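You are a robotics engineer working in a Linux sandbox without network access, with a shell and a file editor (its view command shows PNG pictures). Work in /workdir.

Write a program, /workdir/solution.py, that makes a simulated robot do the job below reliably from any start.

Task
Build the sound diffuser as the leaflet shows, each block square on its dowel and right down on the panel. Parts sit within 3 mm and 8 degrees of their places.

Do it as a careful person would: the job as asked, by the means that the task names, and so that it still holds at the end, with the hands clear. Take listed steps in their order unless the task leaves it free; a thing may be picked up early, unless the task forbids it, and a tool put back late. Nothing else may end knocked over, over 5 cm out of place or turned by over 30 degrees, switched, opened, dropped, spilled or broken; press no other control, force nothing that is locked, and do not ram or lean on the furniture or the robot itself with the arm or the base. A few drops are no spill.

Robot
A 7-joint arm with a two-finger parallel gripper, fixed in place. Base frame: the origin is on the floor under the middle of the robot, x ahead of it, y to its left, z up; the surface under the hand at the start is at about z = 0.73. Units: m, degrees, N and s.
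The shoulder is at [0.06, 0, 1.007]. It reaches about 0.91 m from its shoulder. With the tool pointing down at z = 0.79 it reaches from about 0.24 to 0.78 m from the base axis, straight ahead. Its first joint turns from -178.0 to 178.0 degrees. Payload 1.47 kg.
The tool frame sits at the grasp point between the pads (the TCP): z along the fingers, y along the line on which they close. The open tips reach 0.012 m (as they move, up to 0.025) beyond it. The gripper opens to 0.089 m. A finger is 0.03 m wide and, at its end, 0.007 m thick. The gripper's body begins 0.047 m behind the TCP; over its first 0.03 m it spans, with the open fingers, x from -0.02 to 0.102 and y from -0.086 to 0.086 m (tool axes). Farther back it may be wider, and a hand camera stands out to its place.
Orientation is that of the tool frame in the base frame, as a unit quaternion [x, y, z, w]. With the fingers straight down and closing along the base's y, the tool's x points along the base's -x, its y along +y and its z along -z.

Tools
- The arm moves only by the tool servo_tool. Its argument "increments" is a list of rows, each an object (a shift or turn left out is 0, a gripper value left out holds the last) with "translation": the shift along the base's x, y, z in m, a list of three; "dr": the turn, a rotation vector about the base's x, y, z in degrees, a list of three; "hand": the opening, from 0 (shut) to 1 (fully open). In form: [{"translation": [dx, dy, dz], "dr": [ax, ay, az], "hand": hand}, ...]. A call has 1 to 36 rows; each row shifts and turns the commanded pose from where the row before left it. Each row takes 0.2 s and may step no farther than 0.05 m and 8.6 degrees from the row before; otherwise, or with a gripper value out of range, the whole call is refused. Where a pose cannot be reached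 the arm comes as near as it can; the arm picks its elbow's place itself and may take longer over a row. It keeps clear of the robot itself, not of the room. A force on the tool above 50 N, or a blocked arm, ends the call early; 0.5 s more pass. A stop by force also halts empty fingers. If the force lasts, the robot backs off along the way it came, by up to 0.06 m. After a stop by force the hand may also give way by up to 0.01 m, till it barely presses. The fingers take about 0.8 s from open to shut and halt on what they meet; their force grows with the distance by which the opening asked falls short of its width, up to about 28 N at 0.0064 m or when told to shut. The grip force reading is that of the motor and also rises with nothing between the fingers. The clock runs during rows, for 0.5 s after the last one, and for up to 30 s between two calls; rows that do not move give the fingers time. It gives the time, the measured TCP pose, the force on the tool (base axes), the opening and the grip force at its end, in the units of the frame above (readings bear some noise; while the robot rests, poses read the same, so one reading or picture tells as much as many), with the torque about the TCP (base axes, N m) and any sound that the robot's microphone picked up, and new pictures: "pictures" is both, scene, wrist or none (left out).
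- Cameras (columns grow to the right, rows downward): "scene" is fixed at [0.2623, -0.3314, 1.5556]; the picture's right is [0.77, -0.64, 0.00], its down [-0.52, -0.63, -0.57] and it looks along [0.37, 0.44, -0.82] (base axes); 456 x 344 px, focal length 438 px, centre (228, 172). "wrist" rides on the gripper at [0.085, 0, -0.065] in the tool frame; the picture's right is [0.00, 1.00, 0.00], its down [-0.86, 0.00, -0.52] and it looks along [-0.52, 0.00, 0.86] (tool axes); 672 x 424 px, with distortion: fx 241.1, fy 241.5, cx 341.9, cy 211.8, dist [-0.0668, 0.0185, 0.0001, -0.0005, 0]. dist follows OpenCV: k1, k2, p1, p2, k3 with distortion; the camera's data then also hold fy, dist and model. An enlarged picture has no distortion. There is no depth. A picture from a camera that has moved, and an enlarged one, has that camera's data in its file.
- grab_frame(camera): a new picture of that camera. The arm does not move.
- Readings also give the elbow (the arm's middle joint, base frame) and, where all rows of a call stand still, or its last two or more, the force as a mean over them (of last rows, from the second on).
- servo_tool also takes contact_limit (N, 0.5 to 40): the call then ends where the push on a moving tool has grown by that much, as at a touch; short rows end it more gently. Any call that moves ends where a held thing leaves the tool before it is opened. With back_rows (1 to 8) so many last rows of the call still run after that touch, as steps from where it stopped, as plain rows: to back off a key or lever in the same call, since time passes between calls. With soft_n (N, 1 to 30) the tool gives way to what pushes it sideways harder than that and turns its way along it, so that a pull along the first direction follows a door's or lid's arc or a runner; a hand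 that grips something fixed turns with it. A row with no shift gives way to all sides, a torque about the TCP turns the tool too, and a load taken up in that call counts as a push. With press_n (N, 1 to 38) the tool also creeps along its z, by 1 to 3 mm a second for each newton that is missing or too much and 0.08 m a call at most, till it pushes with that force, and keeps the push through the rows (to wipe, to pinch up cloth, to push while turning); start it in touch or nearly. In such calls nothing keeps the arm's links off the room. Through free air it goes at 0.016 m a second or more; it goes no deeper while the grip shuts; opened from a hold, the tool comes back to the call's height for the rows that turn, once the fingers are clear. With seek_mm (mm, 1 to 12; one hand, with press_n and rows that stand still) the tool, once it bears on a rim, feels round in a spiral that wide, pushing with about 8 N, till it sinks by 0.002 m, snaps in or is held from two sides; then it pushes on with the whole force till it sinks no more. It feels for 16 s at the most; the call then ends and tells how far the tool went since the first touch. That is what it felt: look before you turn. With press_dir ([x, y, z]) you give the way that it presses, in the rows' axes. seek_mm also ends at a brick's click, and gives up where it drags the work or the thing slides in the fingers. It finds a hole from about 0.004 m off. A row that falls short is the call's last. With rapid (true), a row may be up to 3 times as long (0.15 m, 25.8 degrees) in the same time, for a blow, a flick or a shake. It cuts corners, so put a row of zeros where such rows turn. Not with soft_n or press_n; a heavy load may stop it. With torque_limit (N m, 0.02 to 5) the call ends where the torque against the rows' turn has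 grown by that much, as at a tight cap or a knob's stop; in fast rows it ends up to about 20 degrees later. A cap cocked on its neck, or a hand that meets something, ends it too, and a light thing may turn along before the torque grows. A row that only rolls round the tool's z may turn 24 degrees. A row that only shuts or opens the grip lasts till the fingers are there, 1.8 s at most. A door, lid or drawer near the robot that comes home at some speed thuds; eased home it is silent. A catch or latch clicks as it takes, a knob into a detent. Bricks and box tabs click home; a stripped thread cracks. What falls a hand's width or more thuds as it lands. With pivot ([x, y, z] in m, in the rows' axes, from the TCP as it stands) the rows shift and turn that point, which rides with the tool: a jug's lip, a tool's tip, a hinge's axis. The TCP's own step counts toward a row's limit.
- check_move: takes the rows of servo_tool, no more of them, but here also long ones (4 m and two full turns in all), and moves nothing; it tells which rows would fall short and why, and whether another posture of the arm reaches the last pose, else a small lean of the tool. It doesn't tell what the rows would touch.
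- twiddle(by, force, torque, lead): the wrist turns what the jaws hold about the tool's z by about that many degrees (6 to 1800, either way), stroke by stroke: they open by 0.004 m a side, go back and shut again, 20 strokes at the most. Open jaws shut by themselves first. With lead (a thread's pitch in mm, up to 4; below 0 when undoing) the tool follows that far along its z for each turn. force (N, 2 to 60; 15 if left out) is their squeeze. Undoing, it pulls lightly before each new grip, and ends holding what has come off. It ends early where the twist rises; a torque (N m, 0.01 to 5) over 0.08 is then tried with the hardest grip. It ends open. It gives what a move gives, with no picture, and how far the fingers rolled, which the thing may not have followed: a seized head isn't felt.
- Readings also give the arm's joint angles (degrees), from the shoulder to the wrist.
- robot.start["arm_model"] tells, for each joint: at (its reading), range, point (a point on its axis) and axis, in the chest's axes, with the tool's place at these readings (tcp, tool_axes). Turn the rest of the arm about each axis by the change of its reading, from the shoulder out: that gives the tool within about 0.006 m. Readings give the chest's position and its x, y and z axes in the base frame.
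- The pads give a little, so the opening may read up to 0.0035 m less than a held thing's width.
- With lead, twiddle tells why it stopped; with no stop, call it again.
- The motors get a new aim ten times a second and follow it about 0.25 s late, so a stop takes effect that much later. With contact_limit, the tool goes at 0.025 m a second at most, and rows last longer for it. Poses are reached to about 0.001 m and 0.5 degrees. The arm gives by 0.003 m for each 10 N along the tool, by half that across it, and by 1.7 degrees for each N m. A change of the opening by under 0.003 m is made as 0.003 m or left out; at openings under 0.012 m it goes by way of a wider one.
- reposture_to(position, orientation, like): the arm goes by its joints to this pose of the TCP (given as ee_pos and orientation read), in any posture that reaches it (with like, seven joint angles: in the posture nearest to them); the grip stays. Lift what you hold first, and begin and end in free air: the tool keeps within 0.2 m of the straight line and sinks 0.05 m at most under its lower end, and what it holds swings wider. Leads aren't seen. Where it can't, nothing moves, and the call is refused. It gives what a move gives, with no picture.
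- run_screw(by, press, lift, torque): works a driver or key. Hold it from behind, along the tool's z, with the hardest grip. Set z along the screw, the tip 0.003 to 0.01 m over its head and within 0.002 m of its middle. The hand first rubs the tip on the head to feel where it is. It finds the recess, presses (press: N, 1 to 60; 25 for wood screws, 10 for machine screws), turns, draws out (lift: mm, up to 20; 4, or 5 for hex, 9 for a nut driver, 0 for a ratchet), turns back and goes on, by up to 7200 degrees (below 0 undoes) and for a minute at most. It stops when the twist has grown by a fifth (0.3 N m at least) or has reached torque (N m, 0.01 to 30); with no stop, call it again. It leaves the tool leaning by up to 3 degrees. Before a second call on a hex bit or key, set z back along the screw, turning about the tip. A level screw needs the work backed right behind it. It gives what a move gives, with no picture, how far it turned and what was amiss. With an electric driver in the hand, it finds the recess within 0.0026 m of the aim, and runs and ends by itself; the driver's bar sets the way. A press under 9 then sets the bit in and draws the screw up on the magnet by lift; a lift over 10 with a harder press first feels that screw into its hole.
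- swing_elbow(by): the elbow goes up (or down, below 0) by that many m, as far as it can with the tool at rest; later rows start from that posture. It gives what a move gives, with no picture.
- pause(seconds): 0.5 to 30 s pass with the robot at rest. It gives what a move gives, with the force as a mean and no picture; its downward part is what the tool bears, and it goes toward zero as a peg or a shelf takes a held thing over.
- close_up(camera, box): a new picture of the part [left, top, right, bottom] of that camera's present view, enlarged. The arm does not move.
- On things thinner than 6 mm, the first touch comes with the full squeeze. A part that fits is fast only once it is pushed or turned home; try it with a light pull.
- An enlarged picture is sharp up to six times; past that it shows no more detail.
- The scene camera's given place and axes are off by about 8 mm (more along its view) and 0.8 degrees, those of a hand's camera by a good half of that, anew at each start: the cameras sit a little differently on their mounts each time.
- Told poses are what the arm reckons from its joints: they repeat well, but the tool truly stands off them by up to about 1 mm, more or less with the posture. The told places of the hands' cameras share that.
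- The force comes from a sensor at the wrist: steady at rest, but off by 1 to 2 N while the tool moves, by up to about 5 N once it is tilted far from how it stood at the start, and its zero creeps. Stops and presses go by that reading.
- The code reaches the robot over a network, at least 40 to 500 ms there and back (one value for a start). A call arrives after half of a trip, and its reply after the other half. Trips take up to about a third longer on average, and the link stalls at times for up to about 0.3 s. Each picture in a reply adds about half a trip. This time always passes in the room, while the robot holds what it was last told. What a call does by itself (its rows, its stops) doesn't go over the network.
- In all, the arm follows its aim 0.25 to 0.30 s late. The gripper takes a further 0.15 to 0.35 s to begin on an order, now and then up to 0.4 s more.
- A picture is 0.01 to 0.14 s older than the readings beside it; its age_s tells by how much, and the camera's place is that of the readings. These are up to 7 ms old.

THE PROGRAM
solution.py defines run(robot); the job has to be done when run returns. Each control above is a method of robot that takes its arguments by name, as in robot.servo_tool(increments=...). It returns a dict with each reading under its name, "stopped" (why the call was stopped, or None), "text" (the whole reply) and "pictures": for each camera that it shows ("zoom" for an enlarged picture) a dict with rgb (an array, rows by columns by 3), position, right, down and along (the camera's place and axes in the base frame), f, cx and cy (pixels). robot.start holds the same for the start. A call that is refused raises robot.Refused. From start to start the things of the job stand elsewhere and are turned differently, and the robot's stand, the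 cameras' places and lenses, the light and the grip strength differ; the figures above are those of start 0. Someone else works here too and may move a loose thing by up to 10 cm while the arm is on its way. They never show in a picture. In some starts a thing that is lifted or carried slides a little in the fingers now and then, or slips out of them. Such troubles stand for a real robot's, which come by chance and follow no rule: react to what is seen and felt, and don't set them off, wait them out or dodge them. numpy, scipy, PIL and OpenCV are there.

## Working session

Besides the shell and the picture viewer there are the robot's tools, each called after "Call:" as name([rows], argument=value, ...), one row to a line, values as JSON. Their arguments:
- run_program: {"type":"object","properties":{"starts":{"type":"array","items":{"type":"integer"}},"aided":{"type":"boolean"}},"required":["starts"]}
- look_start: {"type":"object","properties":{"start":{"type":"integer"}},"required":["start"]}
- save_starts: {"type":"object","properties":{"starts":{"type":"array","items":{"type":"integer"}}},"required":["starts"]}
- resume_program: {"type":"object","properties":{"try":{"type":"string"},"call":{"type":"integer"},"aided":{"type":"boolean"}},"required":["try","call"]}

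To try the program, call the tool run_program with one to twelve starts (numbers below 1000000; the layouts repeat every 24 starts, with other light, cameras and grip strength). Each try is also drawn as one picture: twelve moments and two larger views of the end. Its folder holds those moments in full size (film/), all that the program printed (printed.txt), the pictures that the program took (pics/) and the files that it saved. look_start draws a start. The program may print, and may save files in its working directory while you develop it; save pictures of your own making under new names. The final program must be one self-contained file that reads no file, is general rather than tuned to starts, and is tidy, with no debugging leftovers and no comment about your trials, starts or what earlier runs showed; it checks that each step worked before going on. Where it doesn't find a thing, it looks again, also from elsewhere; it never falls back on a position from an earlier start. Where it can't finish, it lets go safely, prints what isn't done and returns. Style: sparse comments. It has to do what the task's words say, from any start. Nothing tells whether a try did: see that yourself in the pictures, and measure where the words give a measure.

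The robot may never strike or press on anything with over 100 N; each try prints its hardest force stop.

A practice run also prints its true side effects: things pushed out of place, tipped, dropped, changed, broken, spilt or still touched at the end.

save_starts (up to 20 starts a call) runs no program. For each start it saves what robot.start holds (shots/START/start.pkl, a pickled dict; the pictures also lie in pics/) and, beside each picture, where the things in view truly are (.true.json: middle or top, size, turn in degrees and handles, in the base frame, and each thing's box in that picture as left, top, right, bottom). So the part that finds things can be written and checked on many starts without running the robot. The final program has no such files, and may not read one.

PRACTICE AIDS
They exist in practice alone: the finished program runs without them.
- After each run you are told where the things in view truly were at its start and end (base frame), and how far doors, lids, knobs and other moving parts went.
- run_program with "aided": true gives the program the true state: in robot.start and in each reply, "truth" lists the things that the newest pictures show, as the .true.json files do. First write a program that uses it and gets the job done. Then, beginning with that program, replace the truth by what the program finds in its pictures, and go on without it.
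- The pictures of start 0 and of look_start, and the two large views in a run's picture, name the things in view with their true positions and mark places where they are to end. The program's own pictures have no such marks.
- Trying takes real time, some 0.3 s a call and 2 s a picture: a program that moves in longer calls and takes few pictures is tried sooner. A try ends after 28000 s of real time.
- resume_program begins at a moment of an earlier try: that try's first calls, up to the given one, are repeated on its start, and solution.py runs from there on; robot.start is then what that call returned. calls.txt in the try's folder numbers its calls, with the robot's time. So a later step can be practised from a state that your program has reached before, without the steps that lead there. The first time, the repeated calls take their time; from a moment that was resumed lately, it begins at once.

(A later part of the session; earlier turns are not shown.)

```bash
cd /workdir; cat src/c_colour.py src/d_blocks.py src/e_arm.py
```

```text
# ---------------------------------------------------------------- colours and the leaflet

# Typical shades against the panel's white: log(r/g), log(g/b), log(g).
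PALETTE = {
    'cream': [(0.08, 0.18, 0.0), (0.13, 0.23, -0.7), (0.17, 0.29, -1.4)],
    'orange': [(0.43, 0.43, -0.45), (0.50, 0.65, -0.9), (0.56, 0.95, -1.2), (0.55, 0.58, -2.0)],
    'teal': [(-0.50, 0.0, -0.5), (-0.68, 0.0, -1.3), (-0.35, 0.02, -2.0), (-0.17, 0.05, -2.0)],
    'brown': [(0.20, 0.12, -1.0), (0.33, 0.25, -1.4), (0.38, 0.32, -2.0), (0.22, 0.14, -2.2)],
    'mat': [(-0.04, -0.11, -1.1), (-0.01, -0.06, -1.8)],
    'table': [(-0.21, 0.12, -0.6), (-0.18, 0.13, -1.2)],
    'white': [(0.0, 0.01, 0.0), (0.04, 0.06, -0.7)],
    'red': [(1.3, -0.05, -1.6), (0.7, -0.07, -0.8), (0.25, -0.08, -0.2)],
    'black': [(0.02, 0.02, -2.2)],
}
KIND = {name: k for k, name in enumerate(PALETTE)}
ALIKE = {'cream': ['cream', 'orange'], 'orange': ['orange', 'brown'], 'teal': ['teal', 'table', 'black'],
         'brown': ['brown', 'black', 'orange', 'cream']}  # what a block may look like in deep shade or glare


def shades(rgb, white):
    r, g, b = np.moveaxis(np.log(cv2.GaussianBlur(rgb, (0, 0), 1) / white + 0.03), 2, 0)
    return np.dstack([r - g, g - b, g]).astype(np.float32)


def classify(shade):
    """The index in PALETTE of each pixel's colour."""
    weights = np.float32([1, 1, 0.15])
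    samples = np.concatenate(list(PALETTE.values())).astype(np.float32) * weights
    kinds = np.repeat(np.arange(len(PALETTE)), [len(v) for v in PALETTE.values()])
    return kinds[(shade * weights @ samples.T - (samples ** 2).sum(1) / 2).argmax(-1)]


def quads(mask):
    """The four-cornered patches of a mask, with their corners clockwise."""
    for contour in cv2.findContours(mask, cv2.RETR_LIST, cv2.CHAIN_APPROX_SIMPLE)[0]:
        hull = cv2.convexHull(contour)
        corners = cv2.approxPolyDP(hull, 0.04 * cv2.arcLength(hull, True), True)
        if len(corners) == 4 and cv2.contourArea(contour) > max(900, 0.85 * cv2.contourArea(hull)):
            yield corners[:, 0].astype(np.float32)


def read_plan(view, white):
    """The leaflet's view from above as {cell: colour}: a 4 by 4 grid with the red label below it."""
    shade = shades(view.rgb, white)
    kinds = classify(shade)
    square = np.float32([(0, 0), (4, 0), (4, 4), (0, 4)])
    inside = np.float32(list(itertools.product(np.linspace(0.25, 0.75, 6), repeat=2)))
    below = np.float32(list(itertools.product(np.linspace(0.2, 3.8, 12), np.linspace(4.1, 5.0, 10))))

    def values(image, points, warp):
        u, v = cv2.perspectiveTransform(points[None], warp)[0].round().astype(int).T
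        return image[v.clip(0, view.shape[0] - 1), u.clip(0, view.shape[1] - 1)]

    for limit in np.arange(0.12, 0.36, 0.03):
        mask = (np.hypot(shade[..., 0], shade[..., 1]) > limit) & (kinds != KIND['red'])
        mask = cv2.morphologyEx(mask.astype(np.uint8), cv2.MORPH_CLOSE, np.ones((3, 3)))
        for corners, k in itertools.product(quads(cv2.morphologyEx(mask, cv2.MORPH_OPEN, np.ones((5, 5)))), range(4)):
            warp = cv2.getPerspectiveTransform(square, np.roll(corners, k, 0))
            votes = {cell: np.bincount(values(kinds, inside + np.float32(cell[::-1]), warp), minlength=4)[:4]
                     for cell in itertools.product(range(4), repeat=2)}
            plan = {cell: list(HEIGHT)[v.argmax()] for cell, v in votes.items() if v.max() > 0.75 * len(inside)}
            labelled = (values(kinds, below, warp) == KIND['red']).mean() > 0.15
            if labelled and sorted(plan.values()) == sorted(list(HEIGHT) * 4):
                return plan
    return None

# ---------------------------------------------------------------- finding blocks

EDGES = np.array([(a, b) for a, b in itertools.combinations(range(8), 2) if (SIGNS[a] != SIGNS[b]).sum() == 1])
MIDDLES = SIGNS[EDGES].mean(1)
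FLANKS = np.cross(np.diff(SIGNS[EDGES], axis=1)[:, 0], MIDDLES) / 2  # which way round each face runs along an edge
FLAT = spread(np.array([4, 4, 0]), np.array([0, 0, 12]))


def outline_sums(view, running, poses, size):
    """For many poses of a box: the sum of an image within its outline, from its running sums along the rows."""
    uv = view.project(SIGNS * size / 2 @ poses[:, :3, :3].transpose(0, 2, 1) + poses[:, None, :3, 3])
    eye = (view.eye - poses[:, :3, 3])[:, None] @ poses[:, :3, :3]
    sense = ((eye * MIDDLES > size / 2) * MIDDLES * FLANKS).sum(-1)
    a, b = uv[:, EDGES[:, 0]], uv[:, EDGES[:, 1]]
    line = (a[:, :, None] + (b - a)[:, :, None] * np.linspace(0.05, 0.95, 10)[:, None]).reshape(len(poses), -1, 2)
    middle = np.dstack([np.broadcast_to(uv[..., :1].mean(1), line.shape[:2]), line[..., 1]])
    ends = [sample(running, (q - (0.5, 0)).clip((-1, -1), (view.shape[1] - 1, view.shape[0]))) for q in (line, middle)]
    return (sense * (b - a)[..., 1] * (ends[0] - ends[1]).reshape(len(poses), -1, 10).mean(2)).sum(1)


def outline(view, box, grow=0.0):
    return cv2.convexHull(view.project(box.corners(grow)).astype(np.float32))


def paint(view, boxes, grow=0.0):
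    mask = np.zeros(view.shape, np.uint8)
    for box in boxes:
        if ((box.corners(grow) - view.eye) @ view.T[:3, 2]).min() > 0.005:
            cv2.fillConvexPoly(mask, (outline(view, box, grow) * 8).astype(np.int32), 1, shift=3)
    return mask > 0


def in_front_of(view, box, others):
    """The boxes that may hide a part of this one."""
    points = np.r_[box.corners(), apply(box.T, MIDDLES * box.size / 2)]
    return [other for other in others if other.hides(view.eye, points).any()]


class Evidence:
    """What some views say for and against one more block of a colour, given the boxes that are known."""

    def __init__(self, views, name, known, near=None):
        self.views, self.name, self.size = views, name, np.array([SIDE, SIDE, HEIGHT[name]])
        self.known, self.mine, self.running = known, [], []
        for view in views:
            mine = view.kinds == KIND[name]
            weight = np.where(mine, 1.0, np.where(view.kinds < len(HEIGHT), -0.25 if near is None else -1.0, -1.0))
            weight[mine & paint(view, [b for b in known if b.name == name], 0.001) | view.hidden] = 0
            weight[view.kinds == KIND['black']] = 0
            if near is None:
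                weight[(weight == -0.25) & paint(view, [b for b in known if b.name in HEIGHT])] = 0
            else:
                weight[paint(view, in_front_of(view, near, known), 0.001)] = 0
            self.mine.append(np.float32(weight > 0))
            self.running.append([np.float32(w.cumsum(1)) for w in (weight, weight > 0, weight != 0)])

    def sums(self, poses, which, grow=0.0):
        return sum(outline_sums(v, r[which], poses, self.size + 2 * grow) for v, r in zip(self.views, self.running))

    def merit(self, poses):
        """How well the colour fills each outline, less how far it spills over."""
        area, wider = self.sums(poses, 2), self.sums(poses, 2, 0.005)
        spill = (self.sums(poses, 1, 0.005) - self.sums(poses, 1)) / np.maximum(wider - area, 50)
        least = sum(0.6 * SIDE * min(self.size) * (v.f / np.linalg.norm(poses[:, :3, 3] - v.eye, axis=1)) ** 2
                    for v in self.views) / len(self.views)
        return self.sums(poses, 0) / np.maximum(area, least) - spill

    def refine(self, T, sigma=FLAT, rounds=7, count=120):
        """Random search for the best pose near T; sigma is in the base's axes."""
        random = np.random.default_rng(0)
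        for k in range(rounds):
            steps = random.normal(size=(count, 6)) * sigma * 0.12 ** (k / rounds)
            steps[0] = 0
            poses = np.tile(T, (count, 1, 1))
            poses[:, :3, :3] = Rotation.from_rotvec(steps[:, 3:]).as_matrix() @ T[:3, :3]
            poses[:, :3, 3] += steps[:, :3]
            T = poses[self.sums(poses, 0).argmax()]
        return T

    def search(self, poses):
        """The best of many poses, refined, and its merit."""
        likely = np.zeros(len(poses), bool)
        for view, mine in zip(self.views, self.mine):
            uv = view.project(poses[:, :3, 3])
            u, v = uv[view.contains(uv)].round().astype(int).T
            likely[view.contains(uv)] |= cv2.blur(mine, (15, 15))[v, u] > 0.3
        poses = poses[likely]
        for box in self.known:
            poses = poses[box.distance(poses[:, :3, 3]) > 0.7 * min(self.size) / 2]
        if not len(poses):
            return None, 0.0
        merits = np.concatenate([self.merit(poses[k:k + 2000]) for k in range(0, len(poses), 2000)])
        T = self.refine(poses[merits.argmax()])
        return T, self.merit(T[None])[0]


def support(views, box, others, colours):
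    """The share of a block's outline that is in plain sight, and the share of that which has its colour."""
    best = seen = agree = 0
    for view in views:
        mask = paint(view, [box], -0.001) & ~view.hidden & (view.kinds != KIND['black']) & ~paint(view, in_front_of(view, box, others))
        best = max(best, mask.sum() / max(cv2.contourArea(outline(view, box, -0.001)), 1))
        seen += mask.sum()
        agree += np.isin(view.kinds[mask], [KIND[name] for name in colours]).sum()
    return best, agree / max(seen, 1)


def fit_block(view, box, sigma, in_front=(), slack=0.003):
    """Fits a block to its edges; sigma is in its own axes. Returns it and the share of the edges that agree."""
    image = np.dstack([view.rgb, np.isin(view.kinds, [KIND[name] for name in ALIKE[box.name]])]).astype(np.float32)
    T, share = box.T, 0.0
    scale = view.f / np.linalg.norm(box.at - view.eye)
    for reach in np.geomspace(max(slack * scale, 2.5), max(0.0005 * scale, 2), 4):
        p, along, out, crease = box_edges(box.moved(T), view.eye, BLOCK_ROUND, 0.002, creases=True)
        values, s, uv, normal, ok = profiles(view, image, T, p, along, out, reach)
        ok &= visible(view, apply(T, p), in_front, 0.0)
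        change = np.linalg.norm(slope(values[..., :3]), axis=2) / (cv2.blur(values[..., :3].mean(2), (9, 1)) + 20)
        offset, height = peaks(change, s, reach, np.roll(cv2.blur(values[..., 3], (7, 1)), 6, 1) > 0.4)
        good = ok & (height > 0.025)
        if good.sum() < 12:
            return box, 0.0
        pixel = uv + normal * offset[:, None]
        noise = np.where(crease, 0.0015, 0.0006) * scale
        T, _, miss = solve_pose(view, T, p[good], pixel[good], normal[good], noise[good], box.T, sigma)
        share = ((np.abs(miss) < max(0.0004 * scale, 0.8)) & ~crease[good]).sum() / max((ok & ~crease).sum(), 30)
    return box.moved(T), share

# ---------------------------------------------------------------- the arm

OPENING = 0.0889
SHOULDER = np.array([0.06, 0.0, 1.007])


class Setback(Exception):
    """A step that did not work; the job goes on from a fresh look."""


def tool_axes(yaw, lean):
    """Fingers down with the camera on the far side, the tips leaning away from the robot."""
    return turn('z', yaw) @ turn('y', -lean) @ turn('x', 180)


def tip_reach(width):
    return 0.025 - 0.013 * (max(width - 0.02, 0) / 0.069) ** 2


def gripper(width):
    """The gripper as boxes in the tool frame."""
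    def span(x, y, z):
        return Box(pose(t=np.mean([x, y, z], 1)), np.abs(np.diff([x, y, z])[:, 0]))

    tip, half = tip_reach(width), width / 2
    parts = [span((-0.028, 0.028), (-0.051, 0.051), (-0.15, -0.047)), span((-0.055, -0.028), (-0.02, 0.02), (-0.12, -0.08))]
    for side in (-1, 1):
        joint = np.array([0, side * (half + 0.009), tip - 0.046])
        elbow = np.array([0, side * (0.047 + 0.7 * half), np.interp(width, (0.038, 0.06, 0.089), (-0.048, -0.054, -0.070))])
        slant = np.arctan2(*(elbow - joint)[:0:-1]) / DEG
        parts += [span((-0.015, 0.015), side * (half + np.array([0, 0.007])), (tip - 0.010, tip)),
                  span((-0.015, 0.015), side * (half + np.array([0, 0.014])), (-0.047, tip - 0.009)),
                  Box(pose(turn('x', slant), (joint + elbow) / 2), (0.014, np.linalg.norm(elbow - joint) + 0.01, 0.012))]
    return parts


CAMERA = Box(pose(t=(0.091, 0, -0.077)), (0.034, 0.028, 0.036))


def skin(boxes, spacing=0.006):
    """Points on the surfaces of boxes."""
    points = []
    for box in boxes:
        grid = np.stack(np.meshgrid(*[np.linspace(-1, 1, int(s / spacing) + 2) for s in box.size]), -1).reshape(-1, 3)
        points.append(apply(box.T, grid[np.abs(grid).max(1) == 1] * box.size / 2))
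    return np.concatenate(points)


@functools.lru_cache(None)
def gripper_skin(width):
    points = skin(gripper(width) + [CAMERA])
    return points[points[:, 2] > -0.1]


def clearance(points, boxes):
    low, high = points.min(0) - 0.03, points.max(0) + 0.03
    near = [b for b in boxes if (b.corners().max(0) > low).all() and (b.corners().min(0) < high).all()]
    return min([0.03] + [b.distance(points).min() for b in near])


def stretch(T):
    """How far the arm has to stretch for a tool pose; it manages about 0.635."""
    v = T[:3, 3] - 0.247 * T[:3, 2] - SHOULDER
    along = v @ T[:3, 2]
    return np.hypot(np.linalg.norm(v - along * T[:3, 2]) - 0.076, along)


class Arm:
    """Keeps the measured pose T and the commanded pose aim, to which the rows add."""

    def __init__(self, robot):
        self.robot = robot
        self.note(robot.start)
        self.aim, self.pressed = self.T, False
        self.mount = inv(self.T) @ told_pose(robot.start['pictures']['wrist'])

    def note(self, reply):
        self.T = pose(Rotation.from_quat(reply['orientation']).as_matrix(), reply['ee_pos'])
        self.width, self.reply = reply['width'], reply
        return reply['stopped']

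    def move(self, target, step=0.04, width=None, **options):
        """Goes straight to a pose. Returns why it was stopped, if it was."""
        start = self.aim
        shift = target[:3, 3] - start[:3, 3]
        swing = Rotation.from_matrix(target[:3, :3] @ start[:3, :3].T).as_rotvec(degrees=True)
        n = max(1, int(np.ceil(max(np.linalg.norm(shift) / step, np.linalg.norm(swing) / 7))))
        rows = [{'translation': (shift / n).tolist(), 'dr': (swing / n).tolist()} for _ in range(n)] + [{}, {}]
        if width is not None:
            rows[0]['hand'] = min(1.0, width / OPENING)
        for k in range(0, len(rows), 36):
            stopped = self.note(self.robot.servo_tool(increments=rows[k:k + 36], **options))
            if stopped:
                part = (self.T - start)[:3, 3] @ shift / max(shift @ shift, 1e-9)
                self.aim = between(start, target, part) if "row's line" in stopped else self.T
                return stopped
        # The commanded pose creeps away from the sum of the rows; the readings scatter about it.
        self.aim = target if options else between(target, self.T, 1.0 if self.pressed else 0.25)
        self.pressed &= bool(options)
        return None

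    def press(self):
        """Pushes straight down while giving way sideways, so that a chamfer can guide the held block."""
        stopped = self.note(self.robot.servo_tool(increments=[{}] * 15, press_n=6, press_dir=[0, 0, -1], soft_n=1))
        self.aim, self.pressed = self.T, True
        return stopped

    def settle(self):
        """Waits till the joints, which stick and slip, have come to rest."""
        for _ in range(4):
            before = self.T
            self.note(self.robot.pause(seconds=0.5))
            if np.linalg.norm((self.T - before)[:3, 3]) < 0.0002:
                return

    def jaws(self, width):
        self.note(self.robot.servo_tool(increments=[{'hand': min(1.0, width / OPENING)}, {}]))

    def reposture(self, T):
        quaternion = Rotation.from_matrix(T[:3, :3]).as_quat().tolist()
        self.note(self.robot.reposture_to(position=T[:3, 3].tolist(), orientation=quaternion, like=[20, 10, -15, 100, 0, 60, 0]))
        self.aim = T

    def picture(self, box=(0, 0, 672, 424)):
        return self.robot.close_up(camera='wrist', box=list(box))['pictures']['zoom']
```

```bash
cd /workdir; cat src/f_job.py
```

```text
# ---------------------------------------------------------------- the job

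OVERVIEW = pose(tool_axes(0, 10), (0.6, 0.08, 1.03))
RELEASE = 0.046
HELD = spread(np.array([2, 0.7, 2]), np.array([0.3, 2, 0.3]))  # the pads fix all but a slide along them
PROBES = [np.zeros(3)] * 2 + [turn('z', a) @ (0.0018, 0, 0) for a in (180, 0, 120, 300, 240, 60)]
Grip = collections.namedtuple('Grip', 'T width cost')


class Job:
    def __init__(self, robot):
        self.arm = Arm(robot)
        self.correction = np.eye(4)
        self.white = self.panel = self.leaflet = self.plan = None
        self.loose, self.placed = [], []
        self.held = None  # a block, with its pose in the tool frame

    # ------------------------------------------------------------ looking

    def look(self, box=(0, 0, 672, 424)):
        view = View(self.arm.picture(box), self.correction)
        if self.white is None:
            self.white = white_of(view)
        view.kinds = classify(shades(view.rgb, self.white))
        view.hand = [part.moved(self.arm.T @ part.T) for part in gripper(self.arm.width)]
        view.hidden = paint(view, view.hand, 0.003)
        return view

    def look_at(self, points):
        """An enlarged view of these points."""
        q = apply(inv(self.arm.T @ self.arm.mount @ self.correction), points)
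        uv = q[:, :2] / np.maximum(q[:, 2:], 0.01) * 241 + (342, 212)
        half = np.clip(((uv.max(0) - uv.min(0)) / (672, 424)).max() / 2, 1 / 12, 0.5) * np.array([672, 424])
        middle = np.clip((uv.max(0) + uv.min(0)) / 2, half, (672, 424) - half)
        return self.look(np.r_[middle - half, middle + half].round().astype(int).tolist())

    def viewpoint(self, target, distance, yaw=0, lean=5):
        """A tool pose within reach that has the target a little above the middle of the picture."""
        while True:
            R = tool_axes(yaw, lean)
            T = pose(R, target - apply(pose(R) @ self.arm.mount, unit(np.array([0, -0.25, 1])) * distance))
            if stretch(T) < 0.61 or lean >= 45:
                return T
            lean += 5

    def feel(self, target, **options):
        """Moves to a pose, and tells whether something stopped the arm."""
        return self.check_grip(self.arm.move(target, **options))

    def check_grip(self, stopped):
        if self.held and (self.arm.width < 0.02 or 'left the tool' in (stopped or '')):
            self.held = None
            raise Setback('a block slipped out of the fingers')
        return stopped

    def go(self, target, **options):
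        if self.feel(target, **options):
            raise Setback('the arm met something')

    def rise(self, z, step=0.02):
        if z > self.arm.aim[2, 3]:
            self.go(shifted(self.arm.aim, UP * (z - self.arm.aim[2, 3])), step=step)

    # ------------------------------------------------------------ what stands where

    @property
    def floor(self):
        return self.panel[2, 3] - BOARD[2]

    def built(self):
        return [seated(self.panel, cell, self.plan[cell]) for cell in self.placed]

    def things(self):
        return self.loose + self.built() + [board(self.panel)]

    def obstacles(self, but=None):
        dowels = [Box(self.panel @ pose(t=dowel_foot(cell) + UP * DOWEL / 2), (0.008, 0.008, DOWEL))
                  for cell in CELLS if cell not in self.placed]
        tray = Box(pose(t=(0.6, 0, self.floor - 0.05)), (2, 2, 0.1))
        return [box for box in self.things() if box is not but] + dowels + [tray, self.leaflet]

    def find_panel(self):
        for shift in ((0, 0, 0), (0, 0.15, 0), (0, -0.15, 0), (0.05, 0, 0.05)):
            self.go(shifted(OVERVIEW, shift))
            view = self.look()
            panel, match = find_panel(view, TABLE_Z + 0.03 if self.panel is None else self.panel[2, 3])
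            if match > 0.35:
                return panel
        raise Setback('the panel was not found')

    def calibrate(self):
        """Finds the panel and the camera's true place on the hand from several views of the panel."""
        self.arm.reposture(OVERVIEW)
        self.correction = np.eye(4)
        panel = first = self.find_panel()
        sightings = []
        for yaw, lean, distance in ((0, 10, 0.35), (50, 10, 0.27), (0, 0, 0.25), (-50, 10, 0.27), (0, 22, 0.27), (0, 10, 0.2)):
            self.go(self.viewpoint(panel[:3, 3], distance, yaw, lean))
            view = self.look_at(board(panel).corners(0.025))
            T, info, share = sight_panel(view, panel)
            if share > 0.6:
                sightings.append((view.told, inv(view.T) @ T, info))
                self.correction, panel = calibrate(sightings, first, 10)
        misses = [np.linalg.norm((told @ self.correction @ T - panel)[:3, 3]) for told, T, _ in sightings]
        if len(misses) < 5 or max(misses) > 0.004:
            raise Setback('the views of the panel do not agree')
        first[2, 3] = self.touch(panel)
        self.correction, panel = calibrate(sightings, first, 0.2)
        self.panel = level(*panel[:3, 3], yaw_of(panel))
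        self.leaflet = Box(panel @ pose(turn('y', 30), (0.15, 0, -0.03)) @ pose(t=(0.02, 0, 0.2)), (0.04, 0.6, 0.4))

    def touch(self, panel):
        """The height of the panel's face, felt beside the dowels."""
        T = panel @ pose(tool_axes(0, 0), (-0.085, 0, tip_reach(SIDE)))
        self.go(shifted(T, UP * 0.12), width=SIDE)
        self.go(shifted(T, UP * 0.035), step=0.02)
        if not self.feel(shifted(T, -UP * 0.012), step=0.002, contact_limit=3) or self.arm.T[2, 3] > T[2, 3] + 0.009:
            raise Setback('the panel could not be felt')
        z = self.arm.T[2, 3] - tip_reach(SIDE)
        self.rise(z + 0.15)
        return z

    def read_leaflet(self):
        for shift in ((0, -0.06, 0.24), (0, 0.02, 0.26), (0.02, -0.14, 0.22), (-0.03, 0.1, 0.3)):
            self.go(pose(tool_axes(0, 35), self.panel[:3, 3] + shift))
            for box in ((160, 0, 540, 240), (0, 0, 672, 424)):
                self.plan = read_plan(self.look(box), self.white)
                if self.plan:
                    return
        raise Setback('the plan on the leaflet could not be read')

    def resting_poses(self, name):
        grid = np.array(list(itertools.product(np.arange(-0.25, 0.14, 0.008), np.arange(-0.5, 0.5, 0.008), (0, 22, 45, 67))))
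        poses = np.tile(np.eye(4), (len(grid), 1, 1))
        poses[:, :3, :3] = turn('z', grid[:, 2:])
        poses[:, :2, 3] = grid[:, :2] + self.leaflet.at[:2] - (0.267, 0)
        poses[:, 2, 3] = self.floor + HEIGHT[name] / 2
        return poses[board(self.panel).distance(poses[:, :3, 3]) > 0.01]

    def update(self, views):
        """Keeps the loose blocks that the views confirm or cannot see, and adds those that are new."""
        things = self.things()
        backing = [support(views, box, [b for b in things if b is not box], ALIKE[box.name]) for box in self.loose]
        unseen = [box for box, (seen, _) in zip(self.loose, backing) if seen < 0.4]
        self.loose = [box for box, (seen, agree) in zip(self.loose, backing) if seen < 0.4 or agree > 0.7]
        for name in reversed(HEIGHT):
            while True:
                mine = [box for box in self.loose + self.built() + [self.held] if box and box.name == name]
                doubted = [box for box in mine if box in unseen]
                if len(mine) - len(doubted) >= 4:
                    break
                T, merit = Evidence(views, name, self.things()).search(self.resting_poses(name))
                if merit < 0.4:
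                    break
                seen, agree = support(views, block(name, T), self.things(), [name])
                if agree < 0.65 or seen < (0.3 if len(mine) < 4 else 0.7):
                    break
                if len(mine) >= 4:
                    self.loose.remove(min(doubted, key=lambda box: np.linalg.norm(box.at - T[:3, 3])))
                self.loose.append(block(name, T))

    def refine(self, views, box):
        """Measures a loose block anew. Returns how well its edges fit."""
        others = [b for b in self.things() if b is not box]
        box.T = Evidence(views, box.name, others, near=box).refine(box.T)
        view = min(views, key=lambda v: np.linalg.norm(v.eye[:2] - box.at[:2]))
        fitted, share = fit_block(view, box, spread(np.array([3, 3, 0.01]), np.array([0.01, 0.01, 8])), others + view.hand)
        if share > 0.5:
            box.T = fitted.T
        return share

    def survey(self):
        views = []
        if abs(self.arm.reply['joint angles'][2]) > 45:
            self.go(OVERVIEW)
            self.arm.reposture(OVERVIEW)
        for side in (0.22, 0, -0.22):
            self.go(self.viewpoint(self.panel[:3, 3] + (0, side, 0), 0.32), width=OPENING)
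            views.append(self.look())
        self.update(views)
        for box in self.loose:
            self.refine(views, box)

    # ------------------------------------------------------------ picking

    def seat_pose(self, hold, cell, name):
        """The tool pose that seats a block with this pose in the tool frame, and how cramped it is."""
        options = []
        for quarter in (0, 90, -90, 180):
            T = seated(self.panel, cell, name).T @ pose(turn('z', quarter)) @ inv(hold)
            room = clearance(apply(T, gripper_skin(RELEASE)), self.obstacles())
            strain = max(stretch(T), stretch(shifted(T, UP * 0.09)))
            options.append((abs(yaw_of(T)) / 45 + 3000 * max(0, 0.003 - room) + 1000 * max(0, strain - 0.63), T))
            if options[-1][0] < 1:
                break
        return min(options, key=lambda option: option[0])[::-1]

    def choose_grip(self, box, cell):
        obstacles = self.obstacles(but=box)
        top = box.at + UP * HEIGHT[box.name] / 2
        best = None
        for quarter, lean, depth in itertools.product(range(0, 360, 90), range(4, 41, 4), (0.026, 0.021, 0.0165, 0.013)):
            yaw = wrap(yaw_of(box.T) + quarter)
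            R, a = tool_axes(yaw, lean), lean * DEG
            tip = top + turn('z', yaw) @ (depth * np.tan(a) / 2, 0, 0.015 * np.sin(a) - depth)
            T = pose(R, tip - tip_reach(SIDE) * R[:, 2])
            cost = abs(yaw) / 45 + lean / 12 + 0.02 / depth + 100 * max(0, 0.017 - depth)
            cost += 1000 * max(0, max(stretch(T), stretch(shifted(T, UP * 0.09))) - 0.63)
            if abs(yaw) > 125 or best and cost > best.cost:
                continue
            room = {w: clearance(apply(T, gripper_skin(w)), obstacles) for w in (SIDE, 0.05, 0.06)}
            cramp, width = min((1000 * max(0, 0.004 - min(room[w], room[SIDE])) + (0.06 - w) * 30, w) for w in (0.05, 0.06))
            if not best or cost + cramp < best.cost:
                cost += cramp + self.seat_pose(inv(T) @ level(*box.at, yaw), cell, box.name)[1]
                if not best or cost < best.cost:
                    best = Grip(T, width, cost)
        return best

    def travel(self, target, width=None):
        """Goes over everything that may stand in the way to above the target pose."""
        points = gripper_skin(round(max(self.arm.width, width or 0), 2))
        if self.held:
            points = np.r_[points, skin([self.held])]
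        start, boxes = self.arm.aim, [box for box in self.obstacles() if box is not self.leaflet]
        steps = 2 + int(np.linalg.norm(untwist(inv(start) @ target) / spread(20, 10)))
        z = 0.0
        for part in np.linspace(0, 1, steps):
            T = between(start, target, part)
            hanging = apply(T, points) - UP * T[2, 3]
            z = max(z, self.floor + max(HEIGHT.values()) + 0.008 - hanging[:, 2].min())
            while z < 1.05 and clearance(hanging + UP * z, boxes) < 0.008:
                z += 0.005
        self.rise(z)
        self.go(shifted(target, UP * max(0, z - target[2, 3])), width=width)

    def pick(self, box, cell):
        """Takes a block after a last look from right above it."""
        for _ in range(5):
            grip = self.choose_grip(box, cell)
            above = shifted(grip.T, UP * max(0.06, self.floor + 0.125 - grip.T[2, 3]))
            self.travel(above, grip.width)
            view = self.look()
            self.update([view])
            if box not in self.loose:
                return False
            for other in self.loose:
                if other is not box and np.linalg.norm(other.at - box.at) < 0.12:
                    self.refine([view], other)
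            share = self.refine([view], box)
            grip = self.choose_grip(box, cell)
            if share > 0.5 and np.linalg.norm((grip.T - self.arm.T)[:2, 3]) < 0.02:
                break
        else:
            raise Setback(f'no clear view of a {box.name} block')
        self.go(shifted(grip.T, UP * (self.arm.T[2, 3] - grip.T[2, 3])), width=grip.width)
        self.go(grip.T, step=0.01, contact_limit=6)
        self.arm.jaws(0)
        if abs(self.arm.width - SIDE) > 0.0035:
            self.arm.jaws(grip.width)
            raise Setback(f'the fingers did not close on the {box.name} block')
        self.loose.remove(box)
        hold = inv(self.arm.T) @ level(*box.at, yaw_of(grip.T))
        pitch = np.arctan2(hold[2, 0], hold[0, 0]) / DEG
        self.held = block(box.name, pose(turn('y', -pitch) @ turn('x', 180), hold[:3, 3] * (1, 0, 1)))
        return True

    # ------------------------------------------------------------ placing

    def measure_hold(self):
        """Looks at the block in the fingers, which may have slid along the pads."""
        guess = self.held.moved(self.arm.T @ self.held.T)
        view = self.look_at(guess.corners(0.015))
        fitted, share = fit_block(view, guess, HELD, view.hand, slack=0.002)
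        if share < 0.85:
            pads = self.arm.T @ pose(t=(0, 0, tip_reach(SIDE) - 0.008))
            for x, z, pitch in itertools.product((0, -0.004, 0.004), (0, 0.004, 0.008, -0.004), (0, -6, 6, -12, 12, -20, 20)):
                slid = guess.moved(pads @ pose(turn('y', pitch), (x, 0, z)) @ inv(pads) @ guess.T)
                other = fit_block(view, slid, HELD, view.hand, slack=0.004)
                if other[1] > share + 0.05:
                    fitted, share = other
                if share > 0.9:
                    break
        if share < 0.55:
            raise Setback('the block in the fingers cannot be made out')
        self.held = self.held.moved(inv(self.arm.T) @ fitted.T)
        return share

    def measure_panel(self):
        view = self.look()
        in_front = view.hand + self.loose + self.built() + ([self.held.moved(self.arm.T @ self.held.T)] if self.held else [])
        T, _, share = fit_panel(view, self.panel, spread(np.array([3, 3, 1]), np.array([0.1, 0.1, 2])), in_front)
        if share < 0.5:
            raise Setback('the panel is not where it was')
        self.panel = level(*T[:2, 3], self.panel[2, 3], yaw_of(T))
        return T

    def insert(self, seat, between_blocks):
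        """Lowers the held block to the tool pose that seats it. Returns whether it got there."""
        if between_blocks and self.feel(shifted(seat, UP * (DOWEL + 0.003)), step=0.004, contact_limit=4):
            return False
        self.feel(seat, step=0.001, contact_limit=3)
        for _ in range(3):
            before = self.arm.T[2, 3]
            self.check_grip(self.arm.press())
            if self.arm.T[2, 3] > before - 0.002 or self.arm.T[2, 3] < seat[2, 3] + 0.001:
                break
        return self.arm.T[2, 3] < seat[2, 3] + 0.003

    def place(self, cell):
        name = self.held.name
        around = [HEIGHT[self.plan[c]] for c in self.placed if max(abs(c[0] - cell[0]), abs(c[1] - cell[1])) == 1]
        hover = max(around + [DOWEL]) + 0.008
        self.travel(shifted(self.seat_pose(self.held.T, cell, name)[0], UP * (hover + 0.012)))
        self.measure_hold()
        self.go(shifted(self.seat_pose(self.held.T, cell, name)[0], UP * hover), step=0.015, contact_limit=5)
        for offset in PROBES:
            self.arm.settle()
            self.measure_hold()
            seat = self.measure_panel() @ inv(self.panel) @ self.seat_pose(self.held.T, cell, name)[0]
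            self.go(shifted(seat, offset + UP * (hover - 0.003)))
            if self.insert(shifted(seat, offset), bool(around)):
                break
            self.rise(seat[2, 3] + hover + 0.002, step=0.01)
        else:
            raise Setback(f'the {name} block does not go on its dowel')
        self.held = None
        self.placed.append(cell)
        self.arm.jaws(RELEASE)
        self.rise(self.arm.aim[2, 3] + 0.04, step=0.01)

    # ------------------------------------------------------------ the whole

    def recover(self):
        if self.held:
            raise RuntimeError('held')
        self.rise(self.floor + 0.2)
        self.survey()

    def next_step(self):
        name = next(name for name in HEIGHT if any(self.plan[c] == name for c in CELLS if c not in self.placed))
        cell = next(c for c in CELLS if self.plan[c] == name and c not in self.placed)
        blocks = [box for box in self.loose if box.name == name]
        if not blocks:
            raise Setback(f'no {name} block was found')
        box = max(blocks, key=lambda b: np.linalg.norm(b.at[:2]))
        if self.pick(box, cell):
            self.place(cell)

    def build(self):
        self.calibrate()
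        self.read_leaflet()
        self.survey()
        setbacks = 0
        while len(self.placed) < len(CELLS) and setbacks < 5:
            try:
                self.next_step()
            except Setback:
                setbacks += 1
                self.recover()
        self.rise(self.floor + 0.22)
        self.go(OVERVIEW)


def run(robot):
    Job(robot).build()
```

```bash
cd /workdir; cat dev/debug.py dev/h.py dev/ed.py dev/o2.py; ls runs | tail -20; ls shots | head -40; ls runs/016_start7; ls runs/016_start7/pics | head; nproc
```

```text
# ---- dev-only logging
import sys as _sys, pickle as _pickle, time as _time, traceback as _tb
np.set_printoptions(suppress=True, linewidth=220, precision=2)
_LOG = []
_J = [None]
def _mm(x): return np.r_[x[:3] * 1e3, x[3:] / DEG]
def _wrap(cls, name, after=None, before=None):
    f = getattr(cls, name) if cls else globals()[name]
    def g(*a, **k):
        b = before(*a, **k) if before else None
        r = f(*a, **k)
        if after: after(r, b, *a, **k)
        return r
    g.__dict__ = f.__dict__
    if cls: setattr(cls, name, g)
    else: globals()[name] = g
class _Robot:
    def __init__(s, r): s.r = r; s.start = r.start; s.Refused = r.Refused; s.n = 0; s.truth = r.start.get('truth')
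    def __getattr__(s, name):
        def f(**k):
            s.n += 1
            r = getattr(s.r, name)(**k)
            if name == 'close_up': s.truth = r.get('truth')
            return r
        return f
def _amove(r, b, s, *t, **k):
    e = _mm(np.r_[s.T[:3, 3] - t[-1][:3, 3], Rotation.from_matrix(s.T[:3, :3] @ t[-1][:3, :3].T).as_rotvec()])
    j = s.reply
    print(f'  [{s.robot.n}] t{j["time"]} move', (t[-1][:3, 3] * 1e3).round(1), 'err', e, 'J', [round(x) for x in j['joint angles']], 'F', j['force'], 'w', j['width'], r or '', 'CL' if 'contact_limit' in k else '')
_wrap(Arm, 'move', _amove)
_wrap(Arm, 'press', lambda r, b, s: print(f'  [{s.robot.n}] press', _mm(untwist(s.T @ inv(b)))[3:], (s.T - b)[:3, 3] * 1e3, s.reply['force'], r or ''), lambda s: s.T)
_wrap(Job, 'insert', lambda r, b, s, seat, *a: print('    INSERT', r, (s.arm.T - seat)[:3, 3] * 1e3))
_wrap(Arm, 'jaws', lambda r, b, s, w: print(f'  [{s.robot.n}] jaws', w, s.width, s.reply['gripper_force'], s.reply['force']))
def _apic(r, b, s, *a):
    j = _J[0]; fr = _sys._getframe(2); tag = []
    while fr and len(tag) < 2:
        if fr.f_code.co_name not in ('g', 'look', 'look_at'): tag.append(fr.f_code.co_name)
        fr = fr.f_back
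    p = dict(r); p['rgb'] = cv2.imencode('.png', r['rgb'], [cv2.IMWRITE_PNG_COMPRESSION, 1])[1]
    bx = lambda b: (b.name, b.T.copy())
    _LOG.append(dict(n=s.robot.n, tag=tag[0], up=tag[1], pic=p, T=s.T, width=s.width, X=j.correction, white=j.white, panel=j.panel, truth=s.robot.truth, mount=s.mount,
                     loose=[bx(b) for b in j.loose], placed=list(j.placed), plan=j.plan, held=j.held and bx(j.held)))
    print(f'  [{s.robot.n}] picture #{len(_LOG) - 1}', tag[0])
_wrap(Arm, 'picture', _apic)
def _ahold(r, b, s, *a, **k):
    if s.held: print('    hold change', _mm(untwist(inv(b) @ s.held.T)), 'share', r)
_wrap(Job, 'measure_hold', _ahold, lambda s, *a, **k: s.held.T)
_wrap(None, 'fit_panel', lambda r, b, v, prior, *a, **k: print('    panel change', _mm(untwist(inv(prior) @ r[0])), 'share', round(r[2], 2)))
_wrap(Job, 'calibrate', lambda r, b, s: print('CAL', _mm(untwist(s.correction)), _mm(untwist(s.panel))))
def _agrip(g, b, s, box, *a, **k):
    if g: print('    grip', box.name, (box.at * 1e3).round(1), 'yaw', round(yaw_of(g.T), 1), 'lean', round(np.arccos(-g.T[2, 2]) / DEG), 'depth', round(1e3 * (box.corners()[:, 2].max() - apply(g.T, [[x, 0, tip_reach(SIDE)] for x in (-.015, .015)])[:, 2].min()), 1), 'w', g.width, 'cost', round(g.cost, 2))
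_wrap(Job, 'choose_grip', _agrip)
_wrap(Job, 'update', lambda r, b, s, *a, **k: print('    update', len(b), '->', len(s.loose), 'gone', [(x.name, x.at.round(3).tolist()) for x in b if x not in s.loose], 'new', [(x.name, x.at.round(3).tolist()) for x in s.loose if x not in b]), lambda s, *a, **k: list(s.loose))
_wrap(Job, 'refine', lambda r, b, s, v, box, *a: (r < .6 or np.linalg.norm(box.at - b[:3, 3]) > .003) and print('    refine', box.name, box.at.round(3), _mm(untwist(inv(b) @ box.T)), r), lambda s, v, box, *a: box.T)
_wrap(Job, 'place', lambda r, b, s, c: print('PLACED', c, s.plan[c], 'cpu', round(_time.process_time(), 1)), lambda s, c: print('PLACE', c))
_wrap(Job, '__init__', lambda r, b, s, robot: _J.__setitem__(0, s))
_si = Setback.__init__
def _sinit(s, *a): print('SETBACK', *a); _si(s, *a)
Setback.__init__ = _sinit
_run = run
def run(robot):
    _sys.stdout = open('out.txt', 'w')
    try:
        _run(_Robot(robot))
    except Exception:
        _tb.print_exc(file=_sys.stdout)
    finally:
        _pickle.dump(_LOG, open('log.pkl', 'wb')); _sys.stdout.close(); _sys.stdout = _sys.__stdout__
        print(*[l for l in open('out.txt') if l.startswith(('SETBACK', 'Not', 'Done'))][:8], 'placed', len(_J[0].placed), sep='')
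_wrap(Job, 'touch', lambda r, b, s, p: print('TOUCH', r * 1e3, 'vision', p[2, 3] * 1e3))
import sys, glob, pickle, time
sys.path.insert(0,'/workdir/dev'); from mont import mont
for f in sorted(glob.glob('/workdir/src/*.py')): exec(compile(open(f).read(),f,'exec'))
np.set_printoptions(suppress=True, linewidth=200, precision=2)
def mmdeg(x): return np.r_[x[:3]*1e3, x[3:]/DEG]
def tpanel(truth):
    P=[t for t in truth if 'panel' in t['name']][0]
    return level(*P['centre'][:2],0.7605,P['yaw']+90)
def tblocks(truth):
    return [block(t['name'].split()[0],level(*t['centre'][:2],0.7385+t['size'][2]/2,t['yaw']+90)) for t in truth if 'block' in t['name']]
def draw(v,boxes,im=None,col=(0,255,0)):
    im=v.rgb.astype(np.uint8).copy() if im is None else im
    for b in boxes:
        uv=v.project(b.corners())
        for a,c in EDGES: cv2.line(im,tuple((uv[a]*8).astype(int).tolist()),tuple((uv[c]*8).astype(int).tolist()),col,1,cv2.LINE_AA,3)
    return im
COL=np.uint8([(255,230,150),(255,130,0),(0,200,200),(130,60,30),(60,60,120),(0,120,0),(255,255,255),(255,0,0),(0,0,0)])
def load(run): return pickle.load(open(glob.glob(f'/workdir/runs/{run}*')[0]+'/log.pkl','rb'))
def lview(l):
    p=dict(l['pic']); p['rgb']=cv2.imdecode(p['rgb'],1); v=View(p,l['X'])
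    v.kinds=classify(shades(v.rgb,l['white'] if l['white'] is not None else white_of(v)))
    v.hand=[q.moved(l['T']@q.T) for q in gripper(l['width'])]; v.hidden=paint(v,v.hand,.003)
    return v
def up(v,k,box=None):
    import copy; w=copy.copy(v); x0,y0,x1,y1=box or (0,0,v.shape[1],v.shape[0])
    w.rgb=cv2.resize(v.rgb[y0:y1,x0:x1],None,fx=k,fy=k,interpolation=cv2.INTER_CUBIC).clip(0,255); w.f=v.f*k; w.centre=(v.centre-(x0,y0)+.5)*k-.5; w.shape=w.rgb.shape[:2]; return w
def dots(im,uv,col=(0,255,0),r=1):
    for q in np.reshape(uv,(-1,2)):
        if abs(q).max()<1e4: cv2.circle(im,tuple((q*8).astype(int).tolist()),r*8,col,-1,cv2.LINE_AA,3)
    return im
def bright(v,g=.7): return (255*(v.rgb/255)**g).astype(np.uint8)
def sub(f,a,b):
    f='/workdir/'+f; s=open(f).read(); assert s.count(a)==1,(f,a,s.count(a)); open(f,'w').write(s.replace(a,b))
def cut(f,a,b,new):
    f='/workdir/'+f; s=open(f).read(); assert s.count(a)==1,(f,a,s.count(a)); i=s.index(a); j=s.index(b,i) if b else len(s); open(f,'w').write(s[:i]+new+s[j:])
J,A,D,C,B,G='src/f_job.py','src/e_arm.py','src/d_blocks.py','src/c_colour.py','src/b_view.py','src/a_geom.py'
exec(open('dev/h.py').read())
ims=[]
for a in sys.argv[1:]:
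    run,k=a.split(':'); L=load(run); l=L[int(k)]; v=lview(l)
    B=[block(*b) for b in l['loose']]+[seated(l['panel'],c,l['plan'][c]) for c in l['placed']]
    if l['held']: B.append(block(l['held'][0],l['T']@l['held'][1]))
    im=draw(v,[b for b in B if ((b.corners()-v.eye)@v.T[:3,2]).min()>.01],bright(v)); c=COL[v.kinds]; c[v.hidden]//=2
    ims+=[im,c]
mont(ims,2,'pics/a.png')
008_start3
008_start36
008_start37
008_start46
009_start0
010_start0
011_start0
012_start0
012_start3
013_start0
013_start25
013_start3
014_start0
014_start25
014_start3
015_start25
016_start0
016_start25
016_start3
016_start7
0
1
10
11
12
13
14
15
16
17
18
19
2
20
21
22
23
3
4
5
6
7
8
9
calls.txt
film
film.png
log.pkl
out.txt
pics
printed.txt
solution.py
000_scene.json
000_scene.png
000_wrist.json
000_wrist.png
004_zoom.json
004_zoom.png
006_zoom.json
006_zoom.png
009_zoom.json
009_zoom.png
2
```

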